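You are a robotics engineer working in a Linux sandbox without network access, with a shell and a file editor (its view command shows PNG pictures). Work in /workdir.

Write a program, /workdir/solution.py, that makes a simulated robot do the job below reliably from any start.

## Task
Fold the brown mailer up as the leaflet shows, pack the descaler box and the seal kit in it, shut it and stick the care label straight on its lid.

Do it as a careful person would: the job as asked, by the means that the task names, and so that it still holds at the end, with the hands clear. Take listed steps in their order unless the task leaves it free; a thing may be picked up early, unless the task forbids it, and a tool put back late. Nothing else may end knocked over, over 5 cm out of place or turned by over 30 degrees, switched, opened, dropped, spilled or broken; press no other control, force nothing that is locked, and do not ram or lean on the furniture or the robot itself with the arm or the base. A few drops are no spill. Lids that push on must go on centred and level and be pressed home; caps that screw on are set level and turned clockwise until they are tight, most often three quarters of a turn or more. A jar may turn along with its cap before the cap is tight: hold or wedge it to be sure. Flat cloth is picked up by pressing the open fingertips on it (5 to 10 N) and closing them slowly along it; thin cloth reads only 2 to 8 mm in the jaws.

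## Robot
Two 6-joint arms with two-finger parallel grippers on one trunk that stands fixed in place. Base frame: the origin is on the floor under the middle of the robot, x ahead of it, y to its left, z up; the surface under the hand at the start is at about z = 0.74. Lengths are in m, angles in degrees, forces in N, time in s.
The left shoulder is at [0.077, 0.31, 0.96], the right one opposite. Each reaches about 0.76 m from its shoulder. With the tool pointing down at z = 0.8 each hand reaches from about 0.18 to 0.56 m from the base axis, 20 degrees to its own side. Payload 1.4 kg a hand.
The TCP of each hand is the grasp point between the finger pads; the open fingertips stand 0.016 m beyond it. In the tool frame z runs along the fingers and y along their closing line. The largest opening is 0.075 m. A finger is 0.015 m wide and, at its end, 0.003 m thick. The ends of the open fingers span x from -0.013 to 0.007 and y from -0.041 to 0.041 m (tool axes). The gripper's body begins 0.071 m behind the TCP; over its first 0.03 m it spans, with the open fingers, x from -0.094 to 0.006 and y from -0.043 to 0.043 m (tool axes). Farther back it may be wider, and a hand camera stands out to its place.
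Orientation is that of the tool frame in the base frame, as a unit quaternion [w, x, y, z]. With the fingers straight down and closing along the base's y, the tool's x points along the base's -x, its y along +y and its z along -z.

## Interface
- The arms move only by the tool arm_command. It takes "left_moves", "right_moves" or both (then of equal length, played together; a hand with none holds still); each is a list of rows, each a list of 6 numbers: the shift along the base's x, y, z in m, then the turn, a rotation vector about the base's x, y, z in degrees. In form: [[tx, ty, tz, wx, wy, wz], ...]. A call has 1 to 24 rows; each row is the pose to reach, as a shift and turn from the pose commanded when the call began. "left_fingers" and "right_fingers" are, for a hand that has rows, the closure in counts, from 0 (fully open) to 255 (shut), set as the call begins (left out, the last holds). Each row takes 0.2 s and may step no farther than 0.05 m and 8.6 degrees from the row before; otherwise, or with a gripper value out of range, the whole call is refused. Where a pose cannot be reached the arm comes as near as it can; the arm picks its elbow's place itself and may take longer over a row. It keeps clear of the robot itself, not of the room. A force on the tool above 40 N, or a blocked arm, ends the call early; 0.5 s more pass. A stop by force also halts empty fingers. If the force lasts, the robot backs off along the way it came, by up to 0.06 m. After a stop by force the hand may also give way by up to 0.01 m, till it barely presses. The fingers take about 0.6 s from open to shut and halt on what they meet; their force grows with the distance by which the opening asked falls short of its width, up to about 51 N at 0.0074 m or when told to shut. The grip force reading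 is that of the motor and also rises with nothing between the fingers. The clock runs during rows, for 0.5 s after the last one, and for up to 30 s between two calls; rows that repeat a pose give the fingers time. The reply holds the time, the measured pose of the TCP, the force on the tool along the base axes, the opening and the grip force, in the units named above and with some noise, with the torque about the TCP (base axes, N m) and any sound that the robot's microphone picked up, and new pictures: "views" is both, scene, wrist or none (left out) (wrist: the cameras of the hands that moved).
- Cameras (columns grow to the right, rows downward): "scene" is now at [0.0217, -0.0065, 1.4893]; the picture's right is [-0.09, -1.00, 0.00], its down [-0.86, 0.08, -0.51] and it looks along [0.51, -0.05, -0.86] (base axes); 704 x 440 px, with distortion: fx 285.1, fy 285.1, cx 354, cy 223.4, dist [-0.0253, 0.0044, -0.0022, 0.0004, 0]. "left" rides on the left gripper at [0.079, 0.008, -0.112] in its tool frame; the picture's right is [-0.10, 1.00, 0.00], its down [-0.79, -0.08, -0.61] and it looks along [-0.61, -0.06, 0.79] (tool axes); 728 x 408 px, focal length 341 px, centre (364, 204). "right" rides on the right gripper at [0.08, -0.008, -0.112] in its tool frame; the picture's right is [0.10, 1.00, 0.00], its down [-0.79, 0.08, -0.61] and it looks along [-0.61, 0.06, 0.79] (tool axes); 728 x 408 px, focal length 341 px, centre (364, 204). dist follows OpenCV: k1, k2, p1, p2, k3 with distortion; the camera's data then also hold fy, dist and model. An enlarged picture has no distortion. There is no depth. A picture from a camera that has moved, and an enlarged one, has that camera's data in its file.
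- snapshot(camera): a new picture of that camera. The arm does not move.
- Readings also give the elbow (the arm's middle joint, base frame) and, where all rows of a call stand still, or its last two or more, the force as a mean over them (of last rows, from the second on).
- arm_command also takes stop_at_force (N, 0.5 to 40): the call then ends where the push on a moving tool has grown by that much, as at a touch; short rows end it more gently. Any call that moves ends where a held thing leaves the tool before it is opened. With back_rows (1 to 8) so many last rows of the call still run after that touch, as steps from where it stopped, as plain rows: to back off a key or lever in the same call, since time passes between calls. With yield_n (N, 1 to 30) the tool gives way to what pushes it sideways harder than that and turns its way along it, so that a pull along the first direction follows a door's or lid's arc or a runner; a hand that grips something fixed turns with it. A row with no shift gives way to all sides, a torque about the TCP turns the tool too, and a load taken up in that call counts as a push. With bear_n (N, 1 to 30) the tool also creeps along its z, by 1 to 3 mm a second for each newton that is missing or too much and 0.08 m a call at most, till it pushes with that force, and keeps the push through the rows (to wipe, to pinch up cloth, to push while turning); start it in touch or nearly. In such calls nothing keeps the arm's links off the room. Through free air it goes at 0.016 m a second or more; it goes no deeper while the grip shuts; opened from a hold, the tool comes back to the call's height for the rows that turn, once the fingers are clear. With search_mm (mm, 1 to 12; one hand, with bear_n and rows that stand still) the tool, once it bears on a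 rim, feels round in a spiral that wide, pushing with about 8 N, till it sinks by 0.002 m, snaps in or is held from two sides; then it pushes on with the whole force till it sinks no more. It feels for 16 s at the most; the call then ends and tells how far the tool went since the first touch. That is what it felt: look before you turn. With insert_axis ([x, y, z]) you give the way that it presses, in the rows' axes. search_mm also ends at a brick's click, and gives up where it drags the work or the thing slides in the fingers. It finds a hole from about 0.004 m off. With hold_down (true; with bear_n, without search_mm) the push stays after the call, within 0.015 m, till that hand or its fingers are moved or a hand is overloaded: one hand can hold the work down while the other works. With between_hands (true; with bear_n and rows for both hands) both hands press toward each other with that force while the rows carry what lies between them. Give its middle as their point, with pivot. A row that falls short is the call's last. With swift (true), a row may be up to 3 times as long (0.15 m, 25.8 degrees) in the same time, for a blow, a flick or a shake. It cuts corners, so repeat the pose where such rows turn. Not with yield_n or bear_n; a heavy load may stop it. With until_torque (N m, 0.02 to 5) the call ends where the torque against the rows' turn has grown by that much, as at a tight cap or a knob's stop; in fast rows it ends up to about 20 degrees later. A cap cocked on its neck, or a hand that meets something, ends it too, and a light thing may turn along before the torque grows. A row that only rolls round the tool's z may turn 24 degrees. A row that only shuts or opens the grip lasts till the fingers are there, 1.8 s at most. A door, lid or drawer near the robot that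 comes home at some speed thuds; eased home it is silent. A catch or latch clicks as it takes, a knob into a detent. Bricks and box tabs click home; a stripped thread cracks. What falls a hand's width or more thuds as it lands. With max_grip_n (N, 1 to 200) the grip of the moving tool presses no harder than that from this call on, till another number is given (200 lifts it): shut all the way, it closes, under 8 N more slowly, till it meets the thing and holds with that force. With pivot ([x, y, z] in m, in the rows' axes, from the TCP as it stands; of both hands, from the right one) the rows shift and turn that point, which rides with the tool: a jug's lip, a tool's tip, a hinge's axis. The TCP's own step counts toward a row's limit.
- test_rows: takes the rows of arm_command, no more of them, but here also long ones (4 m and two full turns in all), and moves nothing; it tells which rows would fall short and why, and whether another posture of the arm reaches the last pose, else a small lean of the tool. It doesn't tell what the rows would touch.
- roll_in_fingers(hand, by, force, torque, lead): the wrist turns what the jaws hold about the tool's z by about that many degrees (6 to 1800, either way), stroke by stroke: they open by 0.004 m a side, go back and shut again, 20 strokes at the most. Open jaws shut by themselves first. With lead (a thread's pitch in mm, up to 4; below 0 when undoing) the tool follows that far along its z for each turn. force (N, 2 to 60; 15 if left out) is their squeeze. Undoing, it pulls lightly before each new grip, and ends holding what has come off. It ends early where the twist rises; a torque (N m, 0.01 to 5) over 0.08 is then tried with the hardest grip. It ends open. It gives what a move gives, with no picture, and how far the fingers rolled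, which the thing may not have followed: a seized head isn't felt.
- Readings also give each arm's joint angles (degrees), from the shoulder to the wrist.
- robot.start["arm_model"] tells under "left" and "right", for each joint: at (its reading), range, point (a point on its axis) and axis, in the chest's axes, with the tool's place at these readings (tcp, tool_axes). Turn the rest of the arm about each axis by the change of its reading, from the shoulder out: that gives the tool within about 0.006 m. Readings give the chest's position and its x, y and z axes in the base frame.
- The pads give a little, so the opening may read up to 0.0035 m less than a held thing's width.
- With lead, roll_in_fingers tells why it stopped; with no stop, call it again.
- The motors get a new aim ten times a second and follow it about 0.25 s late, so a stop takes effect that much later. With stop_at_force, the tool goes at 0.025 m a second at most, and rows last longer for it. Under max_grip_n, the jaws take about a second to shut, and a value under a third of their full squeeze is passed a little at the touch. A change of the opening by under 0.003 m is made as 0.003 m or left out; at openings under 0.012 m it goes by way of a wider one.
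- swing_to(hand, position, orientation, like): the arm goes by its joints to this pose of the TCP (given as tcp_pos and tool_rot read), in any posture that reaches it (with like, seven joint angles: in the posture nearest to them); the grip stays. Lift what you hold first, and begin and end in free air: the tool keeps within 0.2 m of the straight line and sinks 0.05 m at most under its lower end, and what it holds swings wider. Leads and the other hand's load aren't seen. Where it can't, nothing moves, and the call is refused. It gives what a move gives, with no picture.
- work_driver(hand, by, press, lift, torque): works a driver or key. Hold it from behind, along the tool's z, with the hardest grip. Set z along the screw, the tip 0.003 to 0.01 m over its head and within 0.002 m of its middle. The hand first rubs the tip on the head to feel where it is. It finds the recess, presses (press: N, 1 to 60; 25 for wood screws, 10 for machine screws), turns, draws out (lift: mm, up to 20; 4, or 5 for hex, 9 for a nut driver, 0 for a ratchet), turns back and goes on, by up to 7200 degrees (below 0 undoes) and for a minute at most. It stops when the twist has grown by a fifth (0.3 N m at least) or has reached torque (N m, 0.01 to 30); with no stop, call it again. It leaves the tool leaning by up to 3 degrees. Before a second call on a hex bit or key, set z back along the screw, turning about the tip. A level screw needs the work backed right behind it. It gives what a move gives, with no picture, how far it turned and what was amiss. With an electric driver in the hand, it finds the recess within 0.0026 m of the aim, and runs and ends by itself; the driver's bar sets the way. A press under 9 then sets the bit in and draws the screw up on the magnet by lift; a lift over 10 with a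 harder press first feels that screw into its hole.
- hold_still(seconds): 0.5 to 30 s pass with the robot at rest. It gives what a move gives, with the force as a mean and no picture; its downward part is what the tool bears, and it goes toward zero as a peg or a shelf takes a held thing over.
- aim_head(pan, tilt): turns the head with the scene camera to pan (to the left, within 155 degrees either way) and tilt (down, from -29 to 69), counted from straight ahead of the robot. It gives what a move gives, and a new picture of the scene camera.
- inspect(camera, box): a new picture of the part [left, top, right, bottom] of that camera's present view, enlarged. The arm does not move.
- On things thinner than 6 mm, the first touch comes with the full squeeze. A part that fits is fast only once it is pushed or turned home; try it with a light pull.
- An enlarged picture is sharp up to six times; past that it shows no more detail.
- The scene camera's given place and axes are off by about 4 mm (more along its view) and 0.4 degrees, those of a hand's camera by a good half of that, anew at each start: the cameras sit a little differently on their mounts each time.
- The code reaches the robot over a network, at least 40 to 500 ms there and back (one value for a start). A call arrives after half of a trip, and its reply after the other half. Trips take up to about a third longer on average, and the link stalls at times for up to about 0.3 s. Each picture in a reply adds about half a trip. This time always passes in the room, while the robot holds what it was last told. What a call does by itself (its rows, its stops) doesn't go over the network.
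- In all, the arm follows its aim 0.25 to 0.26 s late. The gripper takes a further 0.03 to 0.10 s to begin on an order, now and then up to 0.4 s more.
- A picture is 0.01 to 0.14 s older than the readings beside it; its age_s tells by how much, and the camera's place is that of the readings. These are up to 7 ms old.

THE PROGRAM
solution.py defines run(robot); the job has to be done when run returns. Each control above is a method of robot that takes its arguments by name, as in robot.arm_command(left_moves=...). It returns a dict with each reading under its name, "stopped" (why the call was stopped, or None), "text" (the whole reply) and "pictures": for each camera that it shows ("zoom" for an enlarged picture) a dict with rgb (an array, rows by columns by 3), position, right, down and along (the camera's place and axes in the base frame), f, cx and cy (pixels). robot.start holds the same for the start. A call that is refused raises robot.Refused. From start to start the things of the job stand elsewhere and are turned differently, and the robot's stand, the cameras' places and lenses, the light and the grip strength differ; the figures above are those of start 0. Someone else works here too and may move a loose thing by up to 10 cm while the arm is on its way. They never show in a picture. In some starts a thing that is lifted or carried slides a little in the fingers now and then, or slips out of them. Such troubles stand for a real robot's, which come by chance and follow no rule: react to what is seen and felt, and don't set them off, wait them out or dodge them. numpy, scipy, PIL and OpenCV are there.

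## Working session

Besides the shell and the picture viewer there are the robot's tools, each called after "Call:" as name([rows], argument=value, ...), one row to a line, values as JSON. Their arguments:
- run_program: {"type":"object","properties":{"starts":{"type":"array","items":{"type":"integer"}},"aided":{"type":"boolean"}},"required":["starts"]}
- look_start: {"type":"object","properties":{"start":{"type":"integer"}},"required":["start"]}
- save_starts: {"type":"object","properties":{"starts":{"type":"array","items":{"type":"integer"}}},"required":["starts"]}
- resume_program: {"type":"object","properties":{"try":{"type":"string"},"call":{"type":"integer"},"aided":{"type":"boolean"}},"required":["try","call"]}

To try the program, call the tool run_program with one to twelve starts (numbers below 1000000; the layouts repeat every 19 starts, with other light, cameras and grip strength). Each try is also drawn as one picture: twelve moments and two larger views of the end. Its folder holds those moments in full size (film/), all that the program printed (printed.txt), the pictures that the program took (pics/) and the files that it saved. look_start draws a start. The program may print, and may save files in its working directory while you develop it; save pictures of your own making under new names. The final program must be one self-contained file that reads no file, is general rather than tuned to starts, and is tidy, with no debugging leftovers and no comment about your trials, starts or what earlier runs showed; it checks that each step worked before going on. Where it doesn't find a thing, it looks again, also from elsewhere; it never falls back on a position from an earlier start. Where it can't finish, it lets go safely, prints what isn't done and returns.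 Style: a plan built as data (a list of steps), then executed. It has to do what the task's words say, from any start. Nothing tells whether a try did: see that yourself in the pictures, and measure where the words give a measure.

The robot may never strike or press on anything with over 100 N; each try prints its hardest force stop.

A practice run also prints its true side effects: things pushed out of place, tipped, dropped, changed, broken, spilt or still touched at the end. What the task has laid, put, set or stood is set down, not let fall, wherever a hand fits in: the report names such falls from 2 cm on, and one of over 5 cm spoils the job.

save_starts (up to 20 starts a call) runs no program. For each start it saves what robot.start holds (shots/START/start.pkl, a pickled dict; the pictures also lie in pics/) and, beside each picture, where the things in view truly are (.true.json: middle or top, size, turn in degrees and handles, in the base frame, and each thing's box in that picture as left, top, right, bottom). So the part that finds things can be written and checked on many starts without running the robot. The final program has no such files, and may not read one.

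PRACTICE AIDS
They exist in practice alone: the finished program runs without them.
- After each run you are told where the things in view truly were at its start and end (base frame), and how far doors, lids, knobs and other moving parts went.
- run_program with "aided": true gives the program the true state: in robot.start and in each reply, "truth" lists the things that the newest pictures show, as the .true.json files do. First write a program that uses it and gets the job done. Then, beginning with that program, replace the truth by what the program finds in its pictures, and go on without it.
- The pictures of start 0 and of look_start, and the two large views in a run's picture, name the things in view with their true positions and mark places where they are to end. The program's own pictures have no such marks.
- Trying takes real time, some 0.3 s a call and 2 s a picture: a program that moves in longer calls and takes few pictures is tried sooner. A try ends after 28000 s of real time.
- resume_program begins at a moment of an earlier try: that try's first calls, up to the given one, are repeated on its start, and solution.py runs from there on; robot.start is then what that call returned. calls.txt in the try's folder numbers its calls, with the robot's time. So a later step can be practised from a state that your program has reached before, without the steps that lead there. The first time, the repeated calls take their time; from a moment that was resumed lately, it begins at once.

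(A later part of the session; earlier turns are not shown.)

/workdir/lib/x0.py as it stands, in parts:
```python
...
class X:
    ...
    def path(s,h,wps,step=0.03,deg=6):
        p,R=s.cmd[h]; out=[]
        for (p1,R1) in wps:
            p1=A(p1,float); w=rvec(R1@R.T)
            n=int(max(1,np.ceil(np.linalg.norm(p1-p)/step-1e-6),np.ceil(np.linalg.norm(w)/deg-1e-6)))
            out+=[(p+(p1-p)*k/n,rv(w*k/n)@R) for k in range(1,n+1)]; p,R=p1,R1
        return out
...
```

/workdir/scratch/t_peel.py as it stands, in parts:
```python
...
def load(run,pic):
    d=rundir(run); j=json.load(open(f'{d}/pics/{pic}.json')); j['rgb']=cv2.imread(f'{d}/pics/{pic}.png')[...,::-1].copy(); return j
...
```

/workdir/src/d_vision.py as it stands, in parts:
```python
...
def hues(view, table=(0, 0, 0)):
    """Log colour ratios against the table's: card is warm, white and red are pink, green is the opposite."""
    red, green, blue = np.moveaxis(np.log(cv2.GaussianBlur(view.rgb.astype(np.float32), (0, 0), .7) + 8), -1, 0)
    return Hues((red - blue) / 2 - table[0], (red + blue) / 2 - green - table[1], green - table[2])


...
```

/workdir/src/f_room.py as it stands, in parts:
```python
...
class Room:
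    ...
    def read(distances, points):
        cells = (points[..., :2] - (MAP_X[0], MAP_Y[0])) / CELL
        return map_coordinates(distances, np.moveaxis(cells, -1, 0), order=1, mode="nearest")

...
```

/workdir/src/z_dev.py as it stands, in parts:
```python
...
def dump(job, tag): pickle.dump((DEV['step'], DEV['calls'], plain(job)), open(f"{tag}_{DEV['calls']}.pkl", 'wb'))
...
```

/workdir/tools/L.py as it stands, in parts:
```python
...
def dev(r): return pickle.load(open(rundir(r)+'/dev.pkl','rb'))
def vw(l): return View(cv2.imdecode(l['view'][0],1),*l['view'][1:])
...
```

View /workdir/scratch/v1.png

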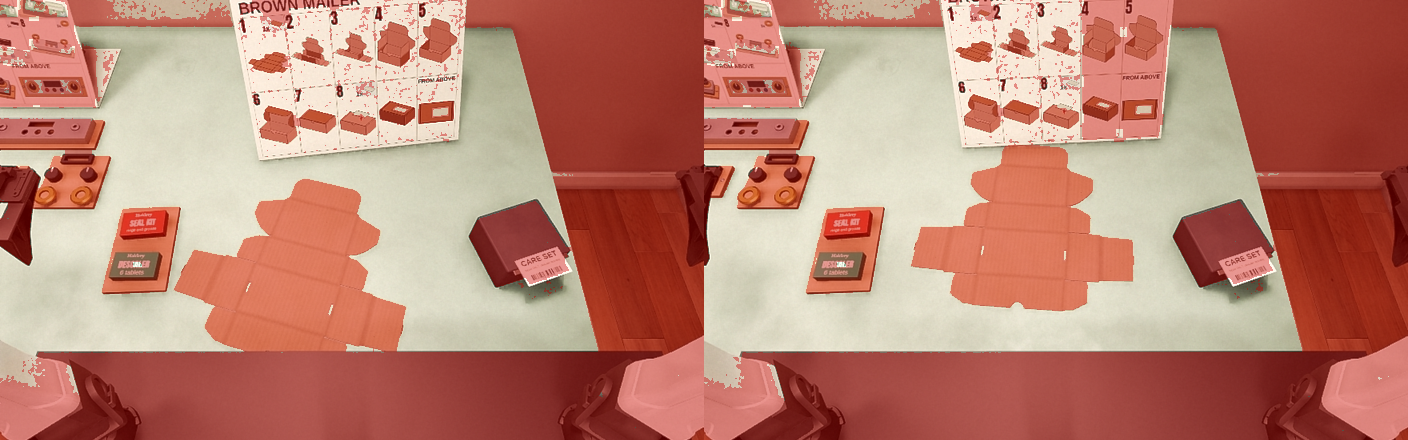

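```bash
cd /workdir && cat src/d_vision.py | sed -n 1,200p
```

```text
# ---------------------------------------------------------------- seeing

Hues = namedtuple("Hues", "warm pink light")
Block = namedtuple("Block", "length width height")
Found = namedtuple("Found", "frame bottom share")
NOT_FOUND = Found(None, 0, 0)
GOODS, BOARD = Block(78, 48, 18), Block(170, 110, 8)
CREASE_RANGES = {"wall": (0, 115), "lid": (-20, 95), "flap": (-5, 115), "ear": (-40, 130), "wing": (-30, 130)}
LABEL, FEEDER, LABEL_TO_FEEDER = Block(80, 46, 0), Block(120, 118, 75), 60


def hues(view, table=(0, 0, 0)):
    """Log colour ratios against the table's: card is warm, white and red are pink, green is the opposite."""
    red, green, blue = np.moveaxis(np.log(cv2.GaussianBlur(view.rgb.astype(np.float32), (0, 0), .7) + 8), -1, 0)
    return Hues((red - blue) / 2 - table[0], (red + blue) / 2 - green - table[1], green - table[2])


def table_hue(view):
    """The commonest colour in front of the robot."""
    pixels = view.project(grid(np.arange(330, 620, 8), np.arange(-450, 450, 8), [0]))
    samples = np.column_stack([view.sample(image, pixels) for image in hues(view)])
    samples = samples[samples[:, 2] > np.nanpercentile(samples[:, 2], 80) - .5]
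    votes = (np.linalg.norm(samples[::20, None, :2] - samples[:, :2], axis=2) < .025).sum(1)
    return np.median(samples[np.linalg.norm(samples[:, :2] - samples[::20][votes.argmax(), :2], axis=1) < .03], 0)


def ramp(values, middle, width):
    return np.clip((values - middle) / width, -1, 1)


def card_evidence(seen):
    """1 on card, -1 on the table, 0 on whatever may hide either."""
    lit = (seen.light > -1) | ((seen.warm > .15) & (seen.pink < .05))
    return ramp(seen.warm, .075, .04) * (lit & (np.abs(seen.pink) < .04 + np.abs(seen.warm) / 4))


def lit_warmth(view):
    seen = hues(view)
    return np.where(seen.light > 4.2, seen.warm, np.nan)


def block_faces(frame, block, bottom):
    low, high = (frame.out(rectangle(block.length, block.width, z)) for z in (bottom, bottom + block.height))
    return [high] + [vec(low[k - 1], low[k], high[k], high[k - 1]) for k in range(4 if block.height else 0)]


def mailer_faces(frame, angles):
    return [frame.out(PANELS[name].corners @ rotation.T + shift) for name, (rotation, shift) in placements(angles).items()]


def cover(view, faces):
    """The pixels that these faces fill."""
    mask = np.zeros(view.rgb.shape[:2], np.uint8)
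    pixels = np.int32(8 * np.clip(view.project(np.concatenate(faces)) - .5, -9999, 9999))
    for corners in np.split(pixels, np.cumsum([len(face) for face in faces[:-1]])):
        cv2.fillPoly(mask, [corners], 1, shift=3)
    return mask


def overlap(view, evidence, faces):
    mask = cover(view, faces)
    return cv2.mean(evidence, mask)[0] * cv2.countNonZero(mask)


def climb(score, start, steps, scales=(4, 2, 1)):
    """Pattern search for the highest score."""
    best, top, changes = start, score(start), np.diag(steps)[np.flatnonzero(steps)]
    for scale in scales:
        last = None
        while top != last:
            last = top
            for change in scale * np.vstack([changes, -changes]):
                while (value := score(best + change)) > top:
                    best, top = best + change, value
    return best, top


def rim_samples(view, faces):
    """Points on the outer rim of the faces as blends of their corners, with outward normals in the picture."""
    corners, mask = np.concatenate(faces), cover(view, faces).astype(np.float32)
    blends, directions = edge_blends(faces, 3)
    points = blends @ corners
    pixels = view.project(points)
    normals = (view.project(points + directions) - pixels) @ vec((0, -1), (1, 0))
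    normals /= np.linalg.norm(normals, axis=1, keepdims=True) + 1e-9
    outward = view.sample(mask, pixels - 2.5 * normals) - view.sample(mask, pixels + 2.5 * normals)
    keep = np.abs(outward) > .7
    return blends[keep], normals[keep] * np.sign(outward[keep, None])


Fit = namedtuple("Fit", "values matches share information")


def fit_rim(image, contrast, model, guess, spread, reaches):
    """Fits a model's rim to the places where the image drops, seeking within ever fewer pixels of it.

    The model turns values into a view and faces.
    """
    values, nothing = guess, Fit(guess, 0, 0, None)
    for reach in reaches:
        view, faces = model(values)
        blends, normals = rim_samples(view, faces)
        pixels = view.project(blends @ np.concatenate(faces))
        offsets = np.arange(-reach - 2, reach + 2.1, .5)
        profiles = view.sample(image, pixels[:, None] + normals[:, None] * offsets[:, None])
        drops = np.nan_to_num(profiles[:, :-8] - profiles[:, 8:])
        peaks, found = drops.argmax(1)[:, None], drops.max(1) > contrast
        if found.sum() < 20:
            return nothing
        weights = np.maximum(drops - .6 * drops.max(1, keepdims=True), 1e-9) * (np.abs(np.arange(drops.shape[1]) - peaks) < 8)
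        targets = pixels + normals * (weights @ offsets[4:-4] / weights.sum(1))[:, None]

        def misfit(trial):
            view, faces = model(trial)
            gaps = ((view.project(blends @ np.concatenate(faces)) - targets) * normals).sum(1)
            return np.r_[gaps[found], (trial - guess) / spread]

        result = least_squares(misfit, values, loss="cauchy", f_scale=max(.5, reach / 6), max_nfev=20)
        values = result.x
    matches = int((np.abs(result.fun[:-len(guess)]) < 1.2).sum())
    return Fit(values, matches, matches / len(found), result.jac.T @ result.jac)


def blobs(view, mask, z, area):
    """Frames along the long sides of the patches in a mask that have about this area at this height."""
    contours, _ = cv2.findContours(cv2.morphologyEx(np.uint8(mask), cv2.MORPH_CLOSE, np.ones((3, 3))),
                                   cv2.RETR_LIST, cv2.CHAIN_APPROX_SIMPLE)
    frames = []
    for contour in contours:
        centre, sides, yaw = cv2.minAreaRect(np.float32(view.onto(contour[:, 0] + .5, z)[:, :2]))
        if .4 < sides[0] * sides[1] / area < 2.5:
            frames.append(Frame(*centre, yaw + 90 * (sides[0] < sides[1])))
    return frames


def bare_table(seen):
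    """The pixels of the table's colour, except for small even patches that are whiter on the whole, as paper is."""
    pink = seen.pink - .1 * np.maximum(seen.light, 0)  # Bright patches come out paler.
    alike = np.uint8((np.abs(seen.warm) < .075) & (np.abs(pink + .02) < .06) & (seen.light > -1))
    even = alike & (cv2.morphologyEx(np.exp(seen.light), cv2.MORPH_GRADIENT, np.ones((3, 3))) < .09)
    _, patches, sizes, _ = cv2.connectedComponentsWithStats(even, connectivity=4)
    areas = sizes[:, cv2.CC_STAT_AREA]
    white = np.bincount(patches.ravel(), (seen.pink + seen.light / 4).ravel(), len(areas)) > .03 * areas
    paper = white & (areas < areas[1:].max(initial=0) / 3)
    return alike & cv2.dilate(even * ~paper[patches], np.ones((7, 7)))


def outline(mask):
    """The filled convex outline round the large patches of a mask."""
    _, regions, sizes, _ = cv2.connectedComponentsWithStats(cv2.morphologyEx(mask, cv2.MORPH_OPEN, np.ones((5, 5))))
    areas = sizes[regions, cv2.CC_STAT_AREA] * (regions > 0)
    wide = cv2.findNonZero(np.uint8(areas > areas.max() / 6))
    if wide is None:
        raise Trouble("the table is not to be seen")
    return cv2.fillConvexPoly(0 * mask, cv2.convexHull(wide), 1)


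def densest(view, evidence, width, z):
    """Yields the places on the table, well apart, where the evidence is strongest over so many pixels."""
    places = grid(np.arange(250, 700, 10), np.arange(-600, 450, 10), [z])
    density = np.nan_to_num(view.sample(cv2.blur(evidence, (width, width)), view.project(places)), nan=-1)
    while True:
        place = places[density.argmax()]
        density[np.linalg.norm(places - place, axis=1) < 110] = -1
        yield place


def find_blank(view, table):
    """The flat blank, wherever it lies and however it is turned."""
    small, warmth, blank = view.shrunk(2), lit_warmth(view), BLANK - BLANK_MIDDLE
    seen = hues(small, table)
    evidence = np.where(outline(bare_table(seen)), card_evidence(seen), np.float32(-.3))
    found = sorted((climb(lambda pose: overlap(small, evidence, [Frame(*pose).out(blank)]), vec(*middle[:2], yaw), (4, 4, 2))
                    for middle in islice(densest(small, evidence, 35, 0), 2) for yaw in range(0, 360, 24)), key=lambda each: -each[1])
    fits = [fit_rim(warmth, .06, lambda pose: (view, [Frame(*pose).out(blank)]), pose, vec(20, 20, 10), (8, 4, 2))
            for pose, _ in found[:12]]
    best = max(fits, key=lambda fit: fit.matches)
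    return Found(Frame(*best.values).shifted(*-BLANK_MIDDLE[:2]), 0, best.share)


def fit_block(view, image, contrast, pose, block, bottom, height_doubt):
    fit = fit_rim(image, contrast, lambda values: (view, block_faces(Frame(*values[:3]), block, values[3])),
                  vec(*pose, bottom), vec(20, 20, 20, height_doubt), (12, 6, 3))
    return Found(Frame(*fit.values[:3]), fit.values[3], fit.share)


def find_goods(view, table, pinkness, near, reach, height_doubt=.1, hidden=0):
    """The red (pinkness 1) or green (-1) one of the goods, lying flat within reach of a point and at about its height."""
    bottom = near[2]
    colour = np.where(hidden, np.nan, pinkness * hues(view, table).pink)
    evidence = np.nan_to_num(ramp(colour, .12, .05) + .3)

    def fitted(seed):
        pose, top = climb(lambda pose: overlap(view, evidence, block_faces(Frame(*pose), GOODS, bottom)), seed.pose, (1, 1, 2))
        fill = top / max((cover(view, block_faces(Frame(*pose), GOODS, bottom)) * ~np.isnan(colour)).sum(), 1)
        found = fit_block(view, colour, .07, pose, GOODS, bottom, height_doubt)
        return found._replace(share=min(found.share, fill))

    seeds = blobs(view, evidence > .3, bottom + GOODS.height, GOODS.length * GOODS.width)
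    return max((fitted(seed) for seed in seeds if np.linalg.norm(seed.origin - near) < reach),
```

```bash
cd /workdir && cat src/f_room.py && cat scratch/t_bare.py && cat scratch/t_bare3.py && cat scratch/t_r.py
```

```text
# ---------------------------------------------------------------- room to work

MAP_X, MAP_Y, CELL = np.arange(100, 900, 4), np.arange(-700, 700, 4), 4
TRUNK_FRONT, TRUNK_TOP, SHOULDER_RADIUS = 172, 105, 60
GRIPPER = FINGERTIP + vec(*[(x, way * half, -back) for way in (1, -1) for x, half, back in (
    (0, 3, 0), (-20, 6, 16), (-45, 14, 46), (-75, 21, 64), (7, 23, 71), (-94, 43, 80), (-45, 43, 87), (7, 43, 87),
    (-94, 43, 117), (7, 43, 117), (58, 25, 107), (100, 25, 107), (100, 25, 150))])
BLANK_RIM = np.vstack([edge_blends([BLANK], 9)[0] @ BLANK, BLANK])
LID_UP_RIM = BLANK_RIM[BLANK_RIM[:, 1] < 50]
TRAY_RIM = grid(np.linspace(-81, 81, 7), [-47, 47], [0])
Poses = namedtuple("Poses", "tcp tool force point")
Stage = namedtuple("Stage", "rim poses")


def signed_distance(mask):
    """Distance to a region of the map, below zero inside it."""
    return CELL * (distance_transform_edt(~mask) - distance_transform_edt(mask))


def strain(margins):
    """Grows steeply as margins, in mm, run out."""
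    margins = np.asarray(margins)
    return np.where(margins > 0, np.exp(-np.abs(margins) / 8), 1 - margins / 4).sum()


def poses_of(moves, side):
    """The waypoints of one hand in these moves."""
    ways = [way for each in moves for way in each.ways.get(side, []) if isinstance(way, Way)]
    at, tool, force, point = map(np.array, zip(*(for_hand(way, side) for way in ways)))
    return Poses(at - apply(tool, point), tool, force, point)


class Room:
    """Where the table ends and where things stand on it."""

    def __init__(self, view, table, mailer, goods, label):
        seen, cells = hues(view, table), grid(MAP_X, MAP_Y, [0])

        def on_map(mask):
            return np.uint8(view.sample(np.float32(mask), view.project(cells)) > .5).reshape(len(MAP_X), len(MAP_Y))

        def near(frame, half_length, half_width):
            return (np.abs(frame.into(cells)[:, :2]) < (half_length, half_width)).all(1).reshape(bare.shape)

        bare = on_map(bare_table(seen))
        top = np.maximum.accumulate(outline(bare)) > 0
        self.to_edge = signed_distance(~top)
        things = (self.to_edge > 8) & (bare == 0) & (cv2.dilate(on_map(cover(view, mailer)), np.ones((3, 3))) == 0)
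        things = cv2.morphologyEx(np.uint8(things), cv2.MORPH_OPEN, np.ones((3, 3))) > 0
        if label:
            things |= near(label, LABEL.length / 2, LABEL.width / 2)
        low = np.any([near(frame, 70, 60) for frame in goods] + [np.zeros_like(things)], 0)
        self.to_board, self.to_tall_things = signed_distance(things & low), signed_distance(things & ~low)
        self.board_shift = np.zeros(3)

    def with_board_shifted(self, shift):
        room = copy(self)
        room.board_shift = shift
        return room

    @staticmethod
    def read(distances, points):
        cells = (points[..., :2] - (MAP_X[0], MAP_Y[0])) / CELL
        return map_coordinates(distances, np.moveaxis(cells, -1, 0), order=1, mode="nearest")

    def to_things(self, points):
        return np.minimum(self.read(self.to_tall_things, points), self.read(self.to_board, points - self.board_shift))

    def on_table(self, points):
        return self.read(self.to_edge, points) > 3

    def hand_margins(self, arm, poses, frame):
        """What these poses leave to the joints' limits, the trunk, low things and tall things."""
        tcp, tool = frame.out(poses.tcp), frame.axes @ poses.tool
        joints = arm.joints_for(tcp, tool)
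        # The robot keeps clear of its trunk by where the hand is sent to, so the first newtons of each push have to fit in.
        force = poses.force * FULL_PUSH / np.maximum(np.linalg.norm(poses.force, axis=1, keepdims=True), FULL_PUSH)
        sent = arm.forward(joints + arm.give(joints, force @ frame.axes.T, poses.point))
        body, read_body = (at[:, None] + GRIPPER @ axes.transpose(0, 2, 1) for at, axes in ((tcp, tool), sent))
        read_body = np.where(np.isnan(read_body), body, read_body)
        body[:, :2] += apply(tool, poses.point - FINGERTIP)[:, None]
        height, from_shoulder = body[..., 2], np.linalg.norm((read_body - arm.base)[..., :2], axis=-1)
        return vec(arm.margin(joints).min(),
                   min(np.maximum(read_body[..., 0] - TRUNK_FRONT, read_body[..., 2] - TRUNK_TOP).min(), from_shoulder.min() - SHOULDER_RADIUS),
                   np.maximum(self.to_things(body) - 6, height - 30).min(),
                   np.maximum(self.read(self.to_tall_things, body) - 8, height - 80).min())

    def front_overhang(self, frame):
        """How far the front wall's edge stands out over the table's, where it is lifted."""
        return -self.read(self.to_edge, frame.out([FRONT_FLAP.pad(0, 0).at]))[0]

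    def mailer_margins(self, rim, frame):
        overhang = self.front_overhang(frame)
        # The card may get wedged under a leaning thing, whose foot lies nearer than it looks.
        return vec(min(self.to_things(frame.out(rim)).min() - 8, self.read(self.to_tall_things, frame.out(rim)).min() - 18),
                   self.read(self.to_edge, frame.out(vec((-205, -25, 0), (205, -25, 0), (-80, -46, 0), (80, -46, 0)))).min(),
                   max(-overhang - 6, overhang - 8))

    def hand_strain(self, arms, moves, frame, reaching_for_a_thing=False):
        sides = {side for each in moves for side in each.ways}
        return sum(strain(self.hand_margins(arms[side], poses_of(moves, side), frame)[:2 if reaching_for_a_thing else 4])
                   for side in sides)

    def work_strain(self, arms, stages, frame):
        """The strain of the next stage of the work, and a little of the later ones', for which the mailer can be moved again."""
        strains = [strain(self.mailer_margins(rim, frame)) + sum(strain(self.hand_margins(arms[side], poses[side], frame)) for side in HAND)
                   for rim, poses in stages]
        return strains[0] + np.log1p(strains[1:]).sum() / 2

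    def work_place(self, arms, stages, now):
        """Where the mailer should lie for these stages of the work, and the strain that is left there."""
        def score(pose):
            return -self.work_strain(arms, stages, Frame(*pose)) - now.gap_to(Frame(*pose)) / 500

        seeds = sorted(grid([345, 375, 405], np.arange(-120, 81, 40), [-100, -90, -80]), key=score)[-3:]
        place = Frame(*max((climb(score, seed, (2, 3, 1)) for seed in [now.pose, *seeds]), key=lambda found: found[1])[0])
        return place, self.work_strain(arms, stages, place)

    def edge_to_shove(self, arms, board, blank, stages):
        """The board's edge to push on where the board lies on the blank or crowds these stages of the work, else None."""
        def strain_after(edge):
            shift = -SHOVE * edge.axes @ X
            rim = board.out(grid(np.linspace(-.5, .5, 5) * BOARD.length, np.linspace(-.5, .5, 3) * BOARD.width, [0])) + shift
            return (self.with_board_shifted(shift).work_place(arms, stages, blank)[1] + self.best_shove(arms, edge)[0]
                    + strain([self.read(self.to_tall_things, rim).min(), self.read(self.to_edge, rim).min()]))

        ways = sorted(ways_off_blank(board, blank), key=lambda way: way[1])
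        if ways[0][1] > 9:
            return ways[0][0]
        now = self.work_place(arms, stages, blank)[1]
        strains = {edge: strain_after(edge) for edge, distance in ways if distance < SHOVE and now > 1.8}
        return min((edge for edge in strains if strains[edge] < now - .8), key=strains.get, default=None)

    def best_pin(self, arms, side, blank, force):
        """The way of pressing on the flat blank that leaves a hand the most room; in the frame AHEAD."""
        spots = [spot for spot in blank.out(grid([-110, -35, 35, 110], [0], [0]).tolist() + [(0, 140, 0)]) if self.read(self.to_edge, spot[None]) > 20]
        pins = [pin_down(side, AHEAD.into(spot) * (side, 1, 1), lean, force) for spot in spots for lean in (0, -22)]
        return min(pins, key=lambda moves: self.hand_strain(arms, moves, AHEAD))

    def best_shove(self, arms, edge, height=2, depth=SHOVE):
        shoves = [shove_board(tilt, height, depth) for tilt in (0, 8, -12)]
        return min(((self.hand_strain(arms, moves, edge, True), moves) for moves in shoves), key=lambda each: each[0])

    def slide_path(self, rim, start, goal):
        """Poses close together along which the mailer slides past the things on the table."""
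        first, last = (frame.shifted(*BLANK_MIDDLE[:2]).pose for frame in (start, goal))
        shares, knots = np.linspace(0, 1, 25), np.linspace(0, 1, 5)

        def along(vias, end):
            return np.column_stack([np.interp(shares, knots, column) for column in np.vstack([first, vias.reshape(3, 3), end]).T])

        def score(vias, end):
            poses = along(vias, end)
            rims = poses[:, None] * (1, 1, 0) + (rim - BLANK_MIDDLE) @ turn(Z, poses[:, 2]).transpose(0, 2, 1)
            strains = [strain([things, edge - 70]) for things, edge in
                       zip(self.to_things(rims).min(1), self.read(self.to_edge, poses))]
            steps = np.linalg.norm(np.diff(poses, axis=0) * (1, 1, 2), axis=1)
            return -steps @ (1 + np.convolve(strains, (1, 1), "valid")) - steps @ steps / 20

        turning = wrap(last[2] - first[2])
        ends = [vec(*last[:2], first[2] + each) for each in (turning, turning - 360 * np.sign(turning)) if abs(each) < 260]
        vias, _, end = max(((*climb(lambda vias: score(vias, end), np.linspace(first, end, 5)[1:4].ravel(), (3, 3, 2) * 3), end)
                            for end in ends), key=lambda found: found[1])
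        return [Frame(*pose).shifted(*-BLANK_MIDDLE[:2]) for pose in along(vias, end)]

    def best_stroke(self, arms, path, flat):
        """The way of dragging the mailer along a path that leaves the hands the most room."""
        def stroke_strain(spots, leans):
            tracks = np.array([frame.out(spots) for frame in path])
            margins = [(tracks[:, 1, 1] - tracks[:, 0, 1]).min() - 150, self.read(self.to_edge, tracks).min() - 10]
            moves = dragging(path, spots, leans, tilt)
            hands = [self.hand_margins(arms[side], poses_of(moves, side), AHEAD) for side in HAND]
            return strain(np.concatenate([margins, *hands])) - sum(leans) / 500 - np.ptp(tracks[len(path) // 2, :, 1]) / 1000

        pairs = ((110, 0), (-110, 0)), ((0, -70), (0, 160)), ((110, -10), (-50, 140)), ((-110, -10), (50, 140))
        pairs, tilt = (pairs, 10) if flat else ([((126, 0), (-126, 0))], 30)
        choices = [(vec((*pair[way], 2.5), (*pair[1 - way], 2.5)), leans) for pair in pairs for way in (0, 1)
                   for leans in ((0, 0), (0, -22), (-22, 0), (-22, -22))]
        return dragging(path, *min(choices, key=lambda choice: stroke_strain(*choice)), tilt)

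    def free_spot(self, arms, mailer, lean):
        """A bare place left of the mailer where goods can be set down and taken again by a hand that leans well over."""
        def spot_strain(spot):
            rim = spot.out(grid([-45, 0, 45], [-45, 0, 45], [0]))
            margins = self.to_things(rim).min(), self.read(self.to_edge, rim).min(), -mailer.into(rim)[:, 0].max() - 130
            return strain(margins) + self.hand_strain(arms, take_goods(LEFT, 0, lean) + take_goods(LEFT, 0, -33), spot)

        return min((Frame(x, y, -90) for x, y in grid(np.arange(280, 560, 20), np.arange(60, 460, 20))), key=spot_strain)

    def label_grip_and_place(self, arms, label, now):
        """The grip on the label and the place of the shut mailer that leave the hands the most room."""
        def peel_strain(grip):
            moves = grip.approach(FEEDER.height * Z) + grip.peel(FEEDER.height * Z)
            return self.hand_strain(arms, moves, label, True) + grip.slope / 20 + abs(grip.swing) / 80

        def best_place(grip):
            moves = grip.lay(LABEL_ON_LID) + press_label(LEFT, LABEL_ON_LID)
            poses = {side: poses_of(moves, side) for side in HAND}

            def score(pose):
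                goal = Frame(*pose)
                rim = goal.out(TRAY_RIM)
                margins = [self.hand_margins(arms[side], poses[side], goal) for side in HAND]
                margins.append([self.to_things(rim).min() - 10, self.read(self.to_edge, rim).min() - 10])
                return -strain(np.concatenate(margins)) - self.hand_strain(arms, carrying(now, goal), now) - now.gap_to(goal) / 500

            pose, top = climb(score, now.pose + (25, 0, 20), (4, 4, 2))
            return top - peel_strain(grip), grip, Frame(*pose)

        grips = [min((LabelGrip(swing, slope) for slope in (16, 22, 28, 34, 40, 46)), key=peel_strain) for swing in (-15, 0, 15, 28)]
        return max(map(best_place, grips), key=lambda found: found[0])[1:]


def board_under(goods):
    """The board, while the goods still lie side by side on it."""
    first, second = (frame.origin for frame in goods)
    return abs(np.linalg.norm(second - first) - BOARD.length / 2) < 20 and Frame(*(first + second)[:2] / 2, heading(second - first))


def ways_off_blank(board, blank):
    """Yields each edge of the board, and how far the board has to be pushed by it to be clear of the blank."""
    for quarter, (length, width) in enumerate([BOARD[:2], BOARD[1::-1]] * 2):
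        edge = board.shifted(0, 0, 90 * quarter).shifted(length / 2, 0)
        rim = edge.into(blank.out(BLANK_RIM))
        yield edge, 7 - rim[np.abs(rim[:, 1]) < width / 2 + 3, 0].min(initial=7)


def dragging(path, spots, leans, tilt):
    """Both hands press on spots of the blank and drag it along a path; in the frame AHEAD."""
    stages = {}
    for side, spot, lean in zip(HAND, spots, leans):
        tool = aim(0, tilt, lean)
        track = np.array([AHEAD.into(frame.out(spot)) for frame in path]) * (side, 1, 1)
        track += (track - track[0]) * (.05 + 3 / max(np.linalg.norm(track[-1] - track[0]), 6))
        steps = np.gradient(track, axis=0)
        pulls = 3 * steps / max(np.linalg.norm(steps, axis=1).mean(), 10 / len(track)) - 4 * Z
        stages[side] = ([Way(track[0] + 90 * Z, tool)], [Way(track[0] + 6 * Z, tool)], [Way(track[0], tool), Way(track[0], tool, -4 * Z)],
                        [Way(at, tool, pull) for at, pull in zip(track, pulls)] + [Way(track[-1], tool, -Z), 30],
                        [Way(track[-1] + (60, 0, 110), aim(0, 22, lean))])
    return [Move({side: stages[side][k] for side in HAND}, 0, step) for k, step in enumerate((25, 25, 3, 8, 25))]


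exec(open('/workdir/tools/L.py').read())
from scipy import ndimage
old=bare_table
def new(seen):
    alike=old(seen)
    smooth=alike&(cv2.morphologyEx(np.exp(seen.light),cv2.MORPH_GRADIENT,np.ones((3,3)))<THR)
    count,regions,sizes,_=cv2.connectedComponentsWithStats(smooth,connectivity=4)
    areas=sizes[:,4]
    greenish=(ndimage.mean(seen.pink+seen.light/4,regions,range(count))<.03)|(areas>areas[1:].max()/3)
    return alike&cv2.dilate(smooth*greenish[regions],np.ones((7,7)))
THR=float(sys.argv[1])
R=sorted(pickle.load(open('scratch/rooms.pkl','rb')),key=lambda o:(o[0]%19,o[0]))
if len(sys.argv)>2:
    ims=[]
    for s,r in R:
        if str(s) not in sys.argv[2:]: continue
        v=vw(r); b=new(hues(v,r['table'])); im=v.rgb[...,::-1].copy(); im[b==0]=(im[b==0]*.5+(0,0,110)).astype(np.uint8); cv2.putText(im,str(s),(5,430),0,.6,(255,255,255)); ims.append(im[:440,:704])
    while len(ims)%2: ims.append(ims[0]*0)
    cv2.imwrite('scratch/v1.png', np.vstack([np.hstack(ims[i:i+2]) for i in range(0,len(ims),2)])); sys.exit()
last=None
for s,r in R:
    v=vw(r); f=Frame(*r['frame']); o=[]; M=[]
    for fn in (old,new):
        bare_table=fn; room=Room(v,r['table'],mailer_faces(f,{}),[Frame(*g) for g in r['goods']],r['label'] is not None and Frame(*r['label'])); M.append(room)
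        t=room.to_tall_things<0; ys=(MAP_Y>-200)&(MAP_Y<120); xs=MAP_X>500
        first=[MAP_X[xs][c.argmax()] for c in t[xs][:,ys].T if c.any()]
        o.append(int(np.percentile(first,30)) if first else 0)
    near=(MAP_X<540)[:,None]&(np.abs(MAP_Y)<450)
    extra=((np.minimum(M[1].to_tall_things,M[1].to_board)<0)&(np.minimum(M[0].to_tall_things,M[0].to_board)>4)&near).sum()
    if s%19!=last: print(f'\nL{s%19}',end=''); last=s%19
    print(f" {s}:{o[0]}>{o[1]}"+(f"+{extra}" if extra else '')+(f"E{np.abs(M[0].to_edge-M[1].to_edge)[near].max():.0f}" if np.abs(M[0].to_edge-M[1].to_edge)[near].max()>4.1 else ''),end='')
exec(open('/workdir/tools/L.py').read())
def old(seen):
    pink = seen.pink - .1 * np.maximum(seen.light, 0)
    return np.uint8((np.abs(seen.warm) < .075) & (np.abs(pink + .02) < .06) & (seen.light > -1))
R=dict(pickle.load(open('scratch/rooms.pkl','rb')))
ims=[]
for s in (417,16,224,427,195,609):
    r=R[s]; v=vw(r); h=hues(v,r['table']); im=v.rgb[...,::-1].copy()
    b=bare_table(h); im[b==0]=(im[b==0]*.6+(0,0,70)).astype(np.uint8)
    for fn,col in ((old,(255,0,0)),(bare_table,(0,255,255))):
        c,_=cv2.findContours(outline(fn(h)),cv2.RETR_EXTERNAL,cv2.CHAIN_APPROX_SIMPLE); cv2.drawContours(im,c,-1,col,2)
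    cv2.putText(im,str(s),(5,430),0,.6,(255,255,255)); ims.append(cv2.resize(im[:440,:704],(528,330)))
cv2.imwrite('scratch/v1.png', np.vstack([np.hstack(ims[i:i+3]) for i in range(0,len(ims),3)]))
exec(open('/workdir/tools/L.py').read())
D=dev(sys.argv[1]); ims=[]
for r in [D['rooms'][int(k)] for k in sys.argv[2:]]:
    v=vw(r); b=bare_table(hues(v,r['table'])); im=v.rgb[...,::-1].copy(); im[b==0]=(im[b==0]*.6+(0,0,80)).astype(np.uint8); ims.append(im[:440,:704]); print(r['table'].round(3).tolist())
cv2.imwrite('scratch/v1.png',np.hstack(ims)); print(len(D['rooms']))
```

```bash
cd /workdir && cat tools/L.py && cat > scratch/t_p.py <<'EOF'
exec(open('/workdir/tools/L.py').read())
D=dev(sys.argv[1]); r=D['rooms'][int(sys.argv[2])]
v=vw(r); seen=hues(v,r['table'])
pink = seen.pink - .1 * np.maximum(seen.light, 0)
alike = np.uint8((np.abs(seen.warm) < .075) & (np.abs(pink + .02) < .06) & (seen.light > -1))
even = alike & (cv2.morphologyEx(np.exp(seen.light), cv2.MORPH_GRADIENT, np.ones((3, 3))) < .09)
n, patches, sizes, cen = cv2.connectedComponentsWithStats(even, connectivity=4)
areas=sizes[:,4]
for k in np.argsort(-areas)[:12]:
    m=patches==k
    print(k,areas[k],cen[k].round(),[round(float(c[m].mean()),3) for c in seen], v.rgb[m].mean(0).round())
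rng=np.random.default_rng(1); col=rng.integers(60,255,(n,3)); col[0]=0
im=np.hstack([v.rgb[...,::-1],col[patches].astype(np.uint8)])
cv2.imwrite('scratch/v1.png',im); print(im.shape, v.rgb.shape)
EOF
python3 scratch/t_p.py 135.714 3
```

```text
import pickle,sys,glob,os
src=''.join(open(f).read() for f in sorted(glob.glob('/workdir/src/[a-y]_*.py'))); exec(src)
np.set_printoptions(precision=1,suppress=True,linewidth=200)
sys.path.insert(0,'/workdir/tools'); from montage import montage
def rundir(r):
    n,_,s=str(r).partition("."); return sorted(glob.glob(f"/workdir/runs/{int(n):03d}_start"+(s or "*")))[0]
def dev(r): return pickle.load(open(rundir(r)+'/dev.pkl','rb'))
def vw(l): return View(cv2.imdecode(l['view'][0],1),*l['view'][1:])
def draw(v,faces,col=(0,0,255),im=None):
    im=v.rgb[...,::-1].copy() if im is None else im
    for f in faces: cv2.polylines(im,[np.int32((v.project(f)-.5)*8)],True,col,1,cv2.LINE_AA,3)
    return im
def tang(t): return {n:t['brown mailer '+n]['now'] for n in PANELS if 'now' in t.get('brown mailer '+n,{})}
_z=open('/workdir/src/z_dev.py').read(); exec(_z[_z.index('def plain'):_z.index('def tr(')])
def endjob(r): return unplain(pickle.load(open(glob.glob(rundir(r)+'/end_*.pkl')[0],'rb'))[2])
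def joints(arm,side,moves,F):
    p=poses_of(moves,side); return arm.joints_for(F.out(p.tcp),F.axes@p.tool)
def picv(r,n):
    import json; from PIL import Image
    f=glob.glob(rundir(r)+f'/pics/{n:03d}_*.png')[0]; d=json.load(open(f[:-3]+'json')); d['rgb']=np.array(Image.open(f).convert('RGB')); return View.of(d)
0 193805 [393. 244.] [0.131, 0.034, -0.576] [154. 131. 109.]
7 108984 [293. 187.] [0.006, 0.002, -0.024] [216. 212. 190.]
41 3211 [45. 61.] [0.004, 0.042, 0.091] [252. 238. 222.]
6 1622 [168.   8.] [0.072, 0.028, -0.185] [200. 179. 153.]
145 784 [ 29. 159.] [0.003, 0.002, 0.009] [221. 218. 196.]
191 483 [536. 289.] [0.046, -0.07, -0.742] [ 98. 100.  79.]
73 409 [103.  65.] [0.041, 0.035, -0.074] [219. 201. 180.]
172 295 [544. 267.] [-0.027, 0.036, 0.136] [254. 249. 240.]
260 77 [639. 401.] [-0.013, 0.045, 0.105] [253. 243. 232.]
118 74 [440. 112.] [0.055, 0.023, -0.104] [212. 194. 168.]
32 73 [272.  16.] [-0.001, 0.041, 0.059] [242. 230. 216.]
1 68 [11.  2.] [0.002, 0.042, 0.096] [253. 239. 225.]
(442, 1408, 3) (442, 704, 3)
```

View /workdir/scratch/v1.png

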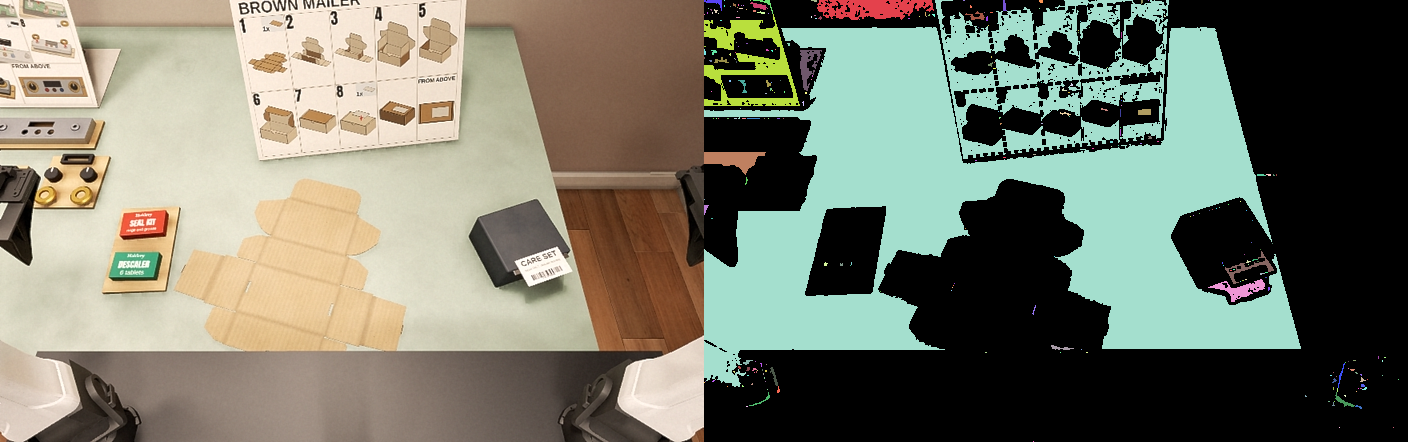

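```bash
cd /workdir && cat > scratch/t_collect.py <<'EOF'
exec(open('/workdir/tools/L.py').read())
R=pickle.load(open('scratch/rooms.pkl','rb')); have={s for s,_ in R}; print(len(R), R[0][1].keys())
for d in sorted(glob.glob('/workdir/runs/13[3-9]_start*')):
    s=int(d.split('start')[1])
    if s in have or not os.path.exists(d+'/dev.pkl'): continue
    D=pickle.load(open(d+'/dev.pkl','rb'))
    if D.get('rooms'):
        print(s,len(D['rooms']),D['rooms'][0].keys()); R.append((s,D['rooms'][0])); have.add(s)
pickle.dump(R,open('scratch/rooms2.pkl','wb')); print(len(R))
EOF
python3 scratch/t_collect.py; ls runs | grep -c start; grep -n "rooms" src/z_dev.py; grep -n "Room(" src/*.py
```

```text
92 dict_keys(['view', 'table', 'frame', 'goods', 'label', 'truth'])
638 4 dict_keys(['view', 'table', 'frame', 'goods', 'label', 'truth'])
657 4 dict_keys(['view', 'table', 'frame', 'goods', 'label', 'truth'])
676 5 dict_keys(['view', 'table', 'frame', 'goods', 'label', 'truth'])
695 4 dict_keys(['view', 'table', 'frame', 'goods', 'label', 'truth'])
703 4 dict_keys(['view', 'table', 'frame', 'goods', 'label', 'truth'])
704 3 dict_keys(['view', 'table', 'frame', 'goods', 'label', 'truth'])
714 6 dict_keys(['view', 'table', 'frame', 'goods', 'label', 'truth'])
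715 3 dict_keys(['view', 'table', 'frame', 'goods', 'label', 'truth'])
720 3 dict_keys(['view', 'table', 'frame', 'goods', 'label', 'truth'])
721 4 dict_keys(['view', 'table', 'frame', 'goods', 'label', 'truth'])
733 4 dict_keys(['view', 'table', 'frame', 'goods', 'label', 'truth'])
103
291
36:    DEV.setdefault('rooms', []).append(dict(view=tuple(view), table=table, frame=DEV['job'].frame.pose, goods=[g.pose for g in goods], label=label and label.pose, truth=T(DEV['job'].rig)))
121:        for l in DEV['looks'] + DEV.get('rooms', []): l['view'] = (cv2.imencode('.png', l['view'][0])[1],) + l['view'][1:]
122:        pickle.dump({k: DEV.get(k) for k in ('looks', 'rooms', 'log')}, open('dev.pkl', 'wb'))
src/g_job.py:119:        self.room = Room(view, self.table, mailer_faces(self.frame, self.angles), goods, label.frame if label.share > .6 else None)
src/z_dev.py:35:    goods = list(goods); _Room(self, view, table, mailer, goods, label)
```

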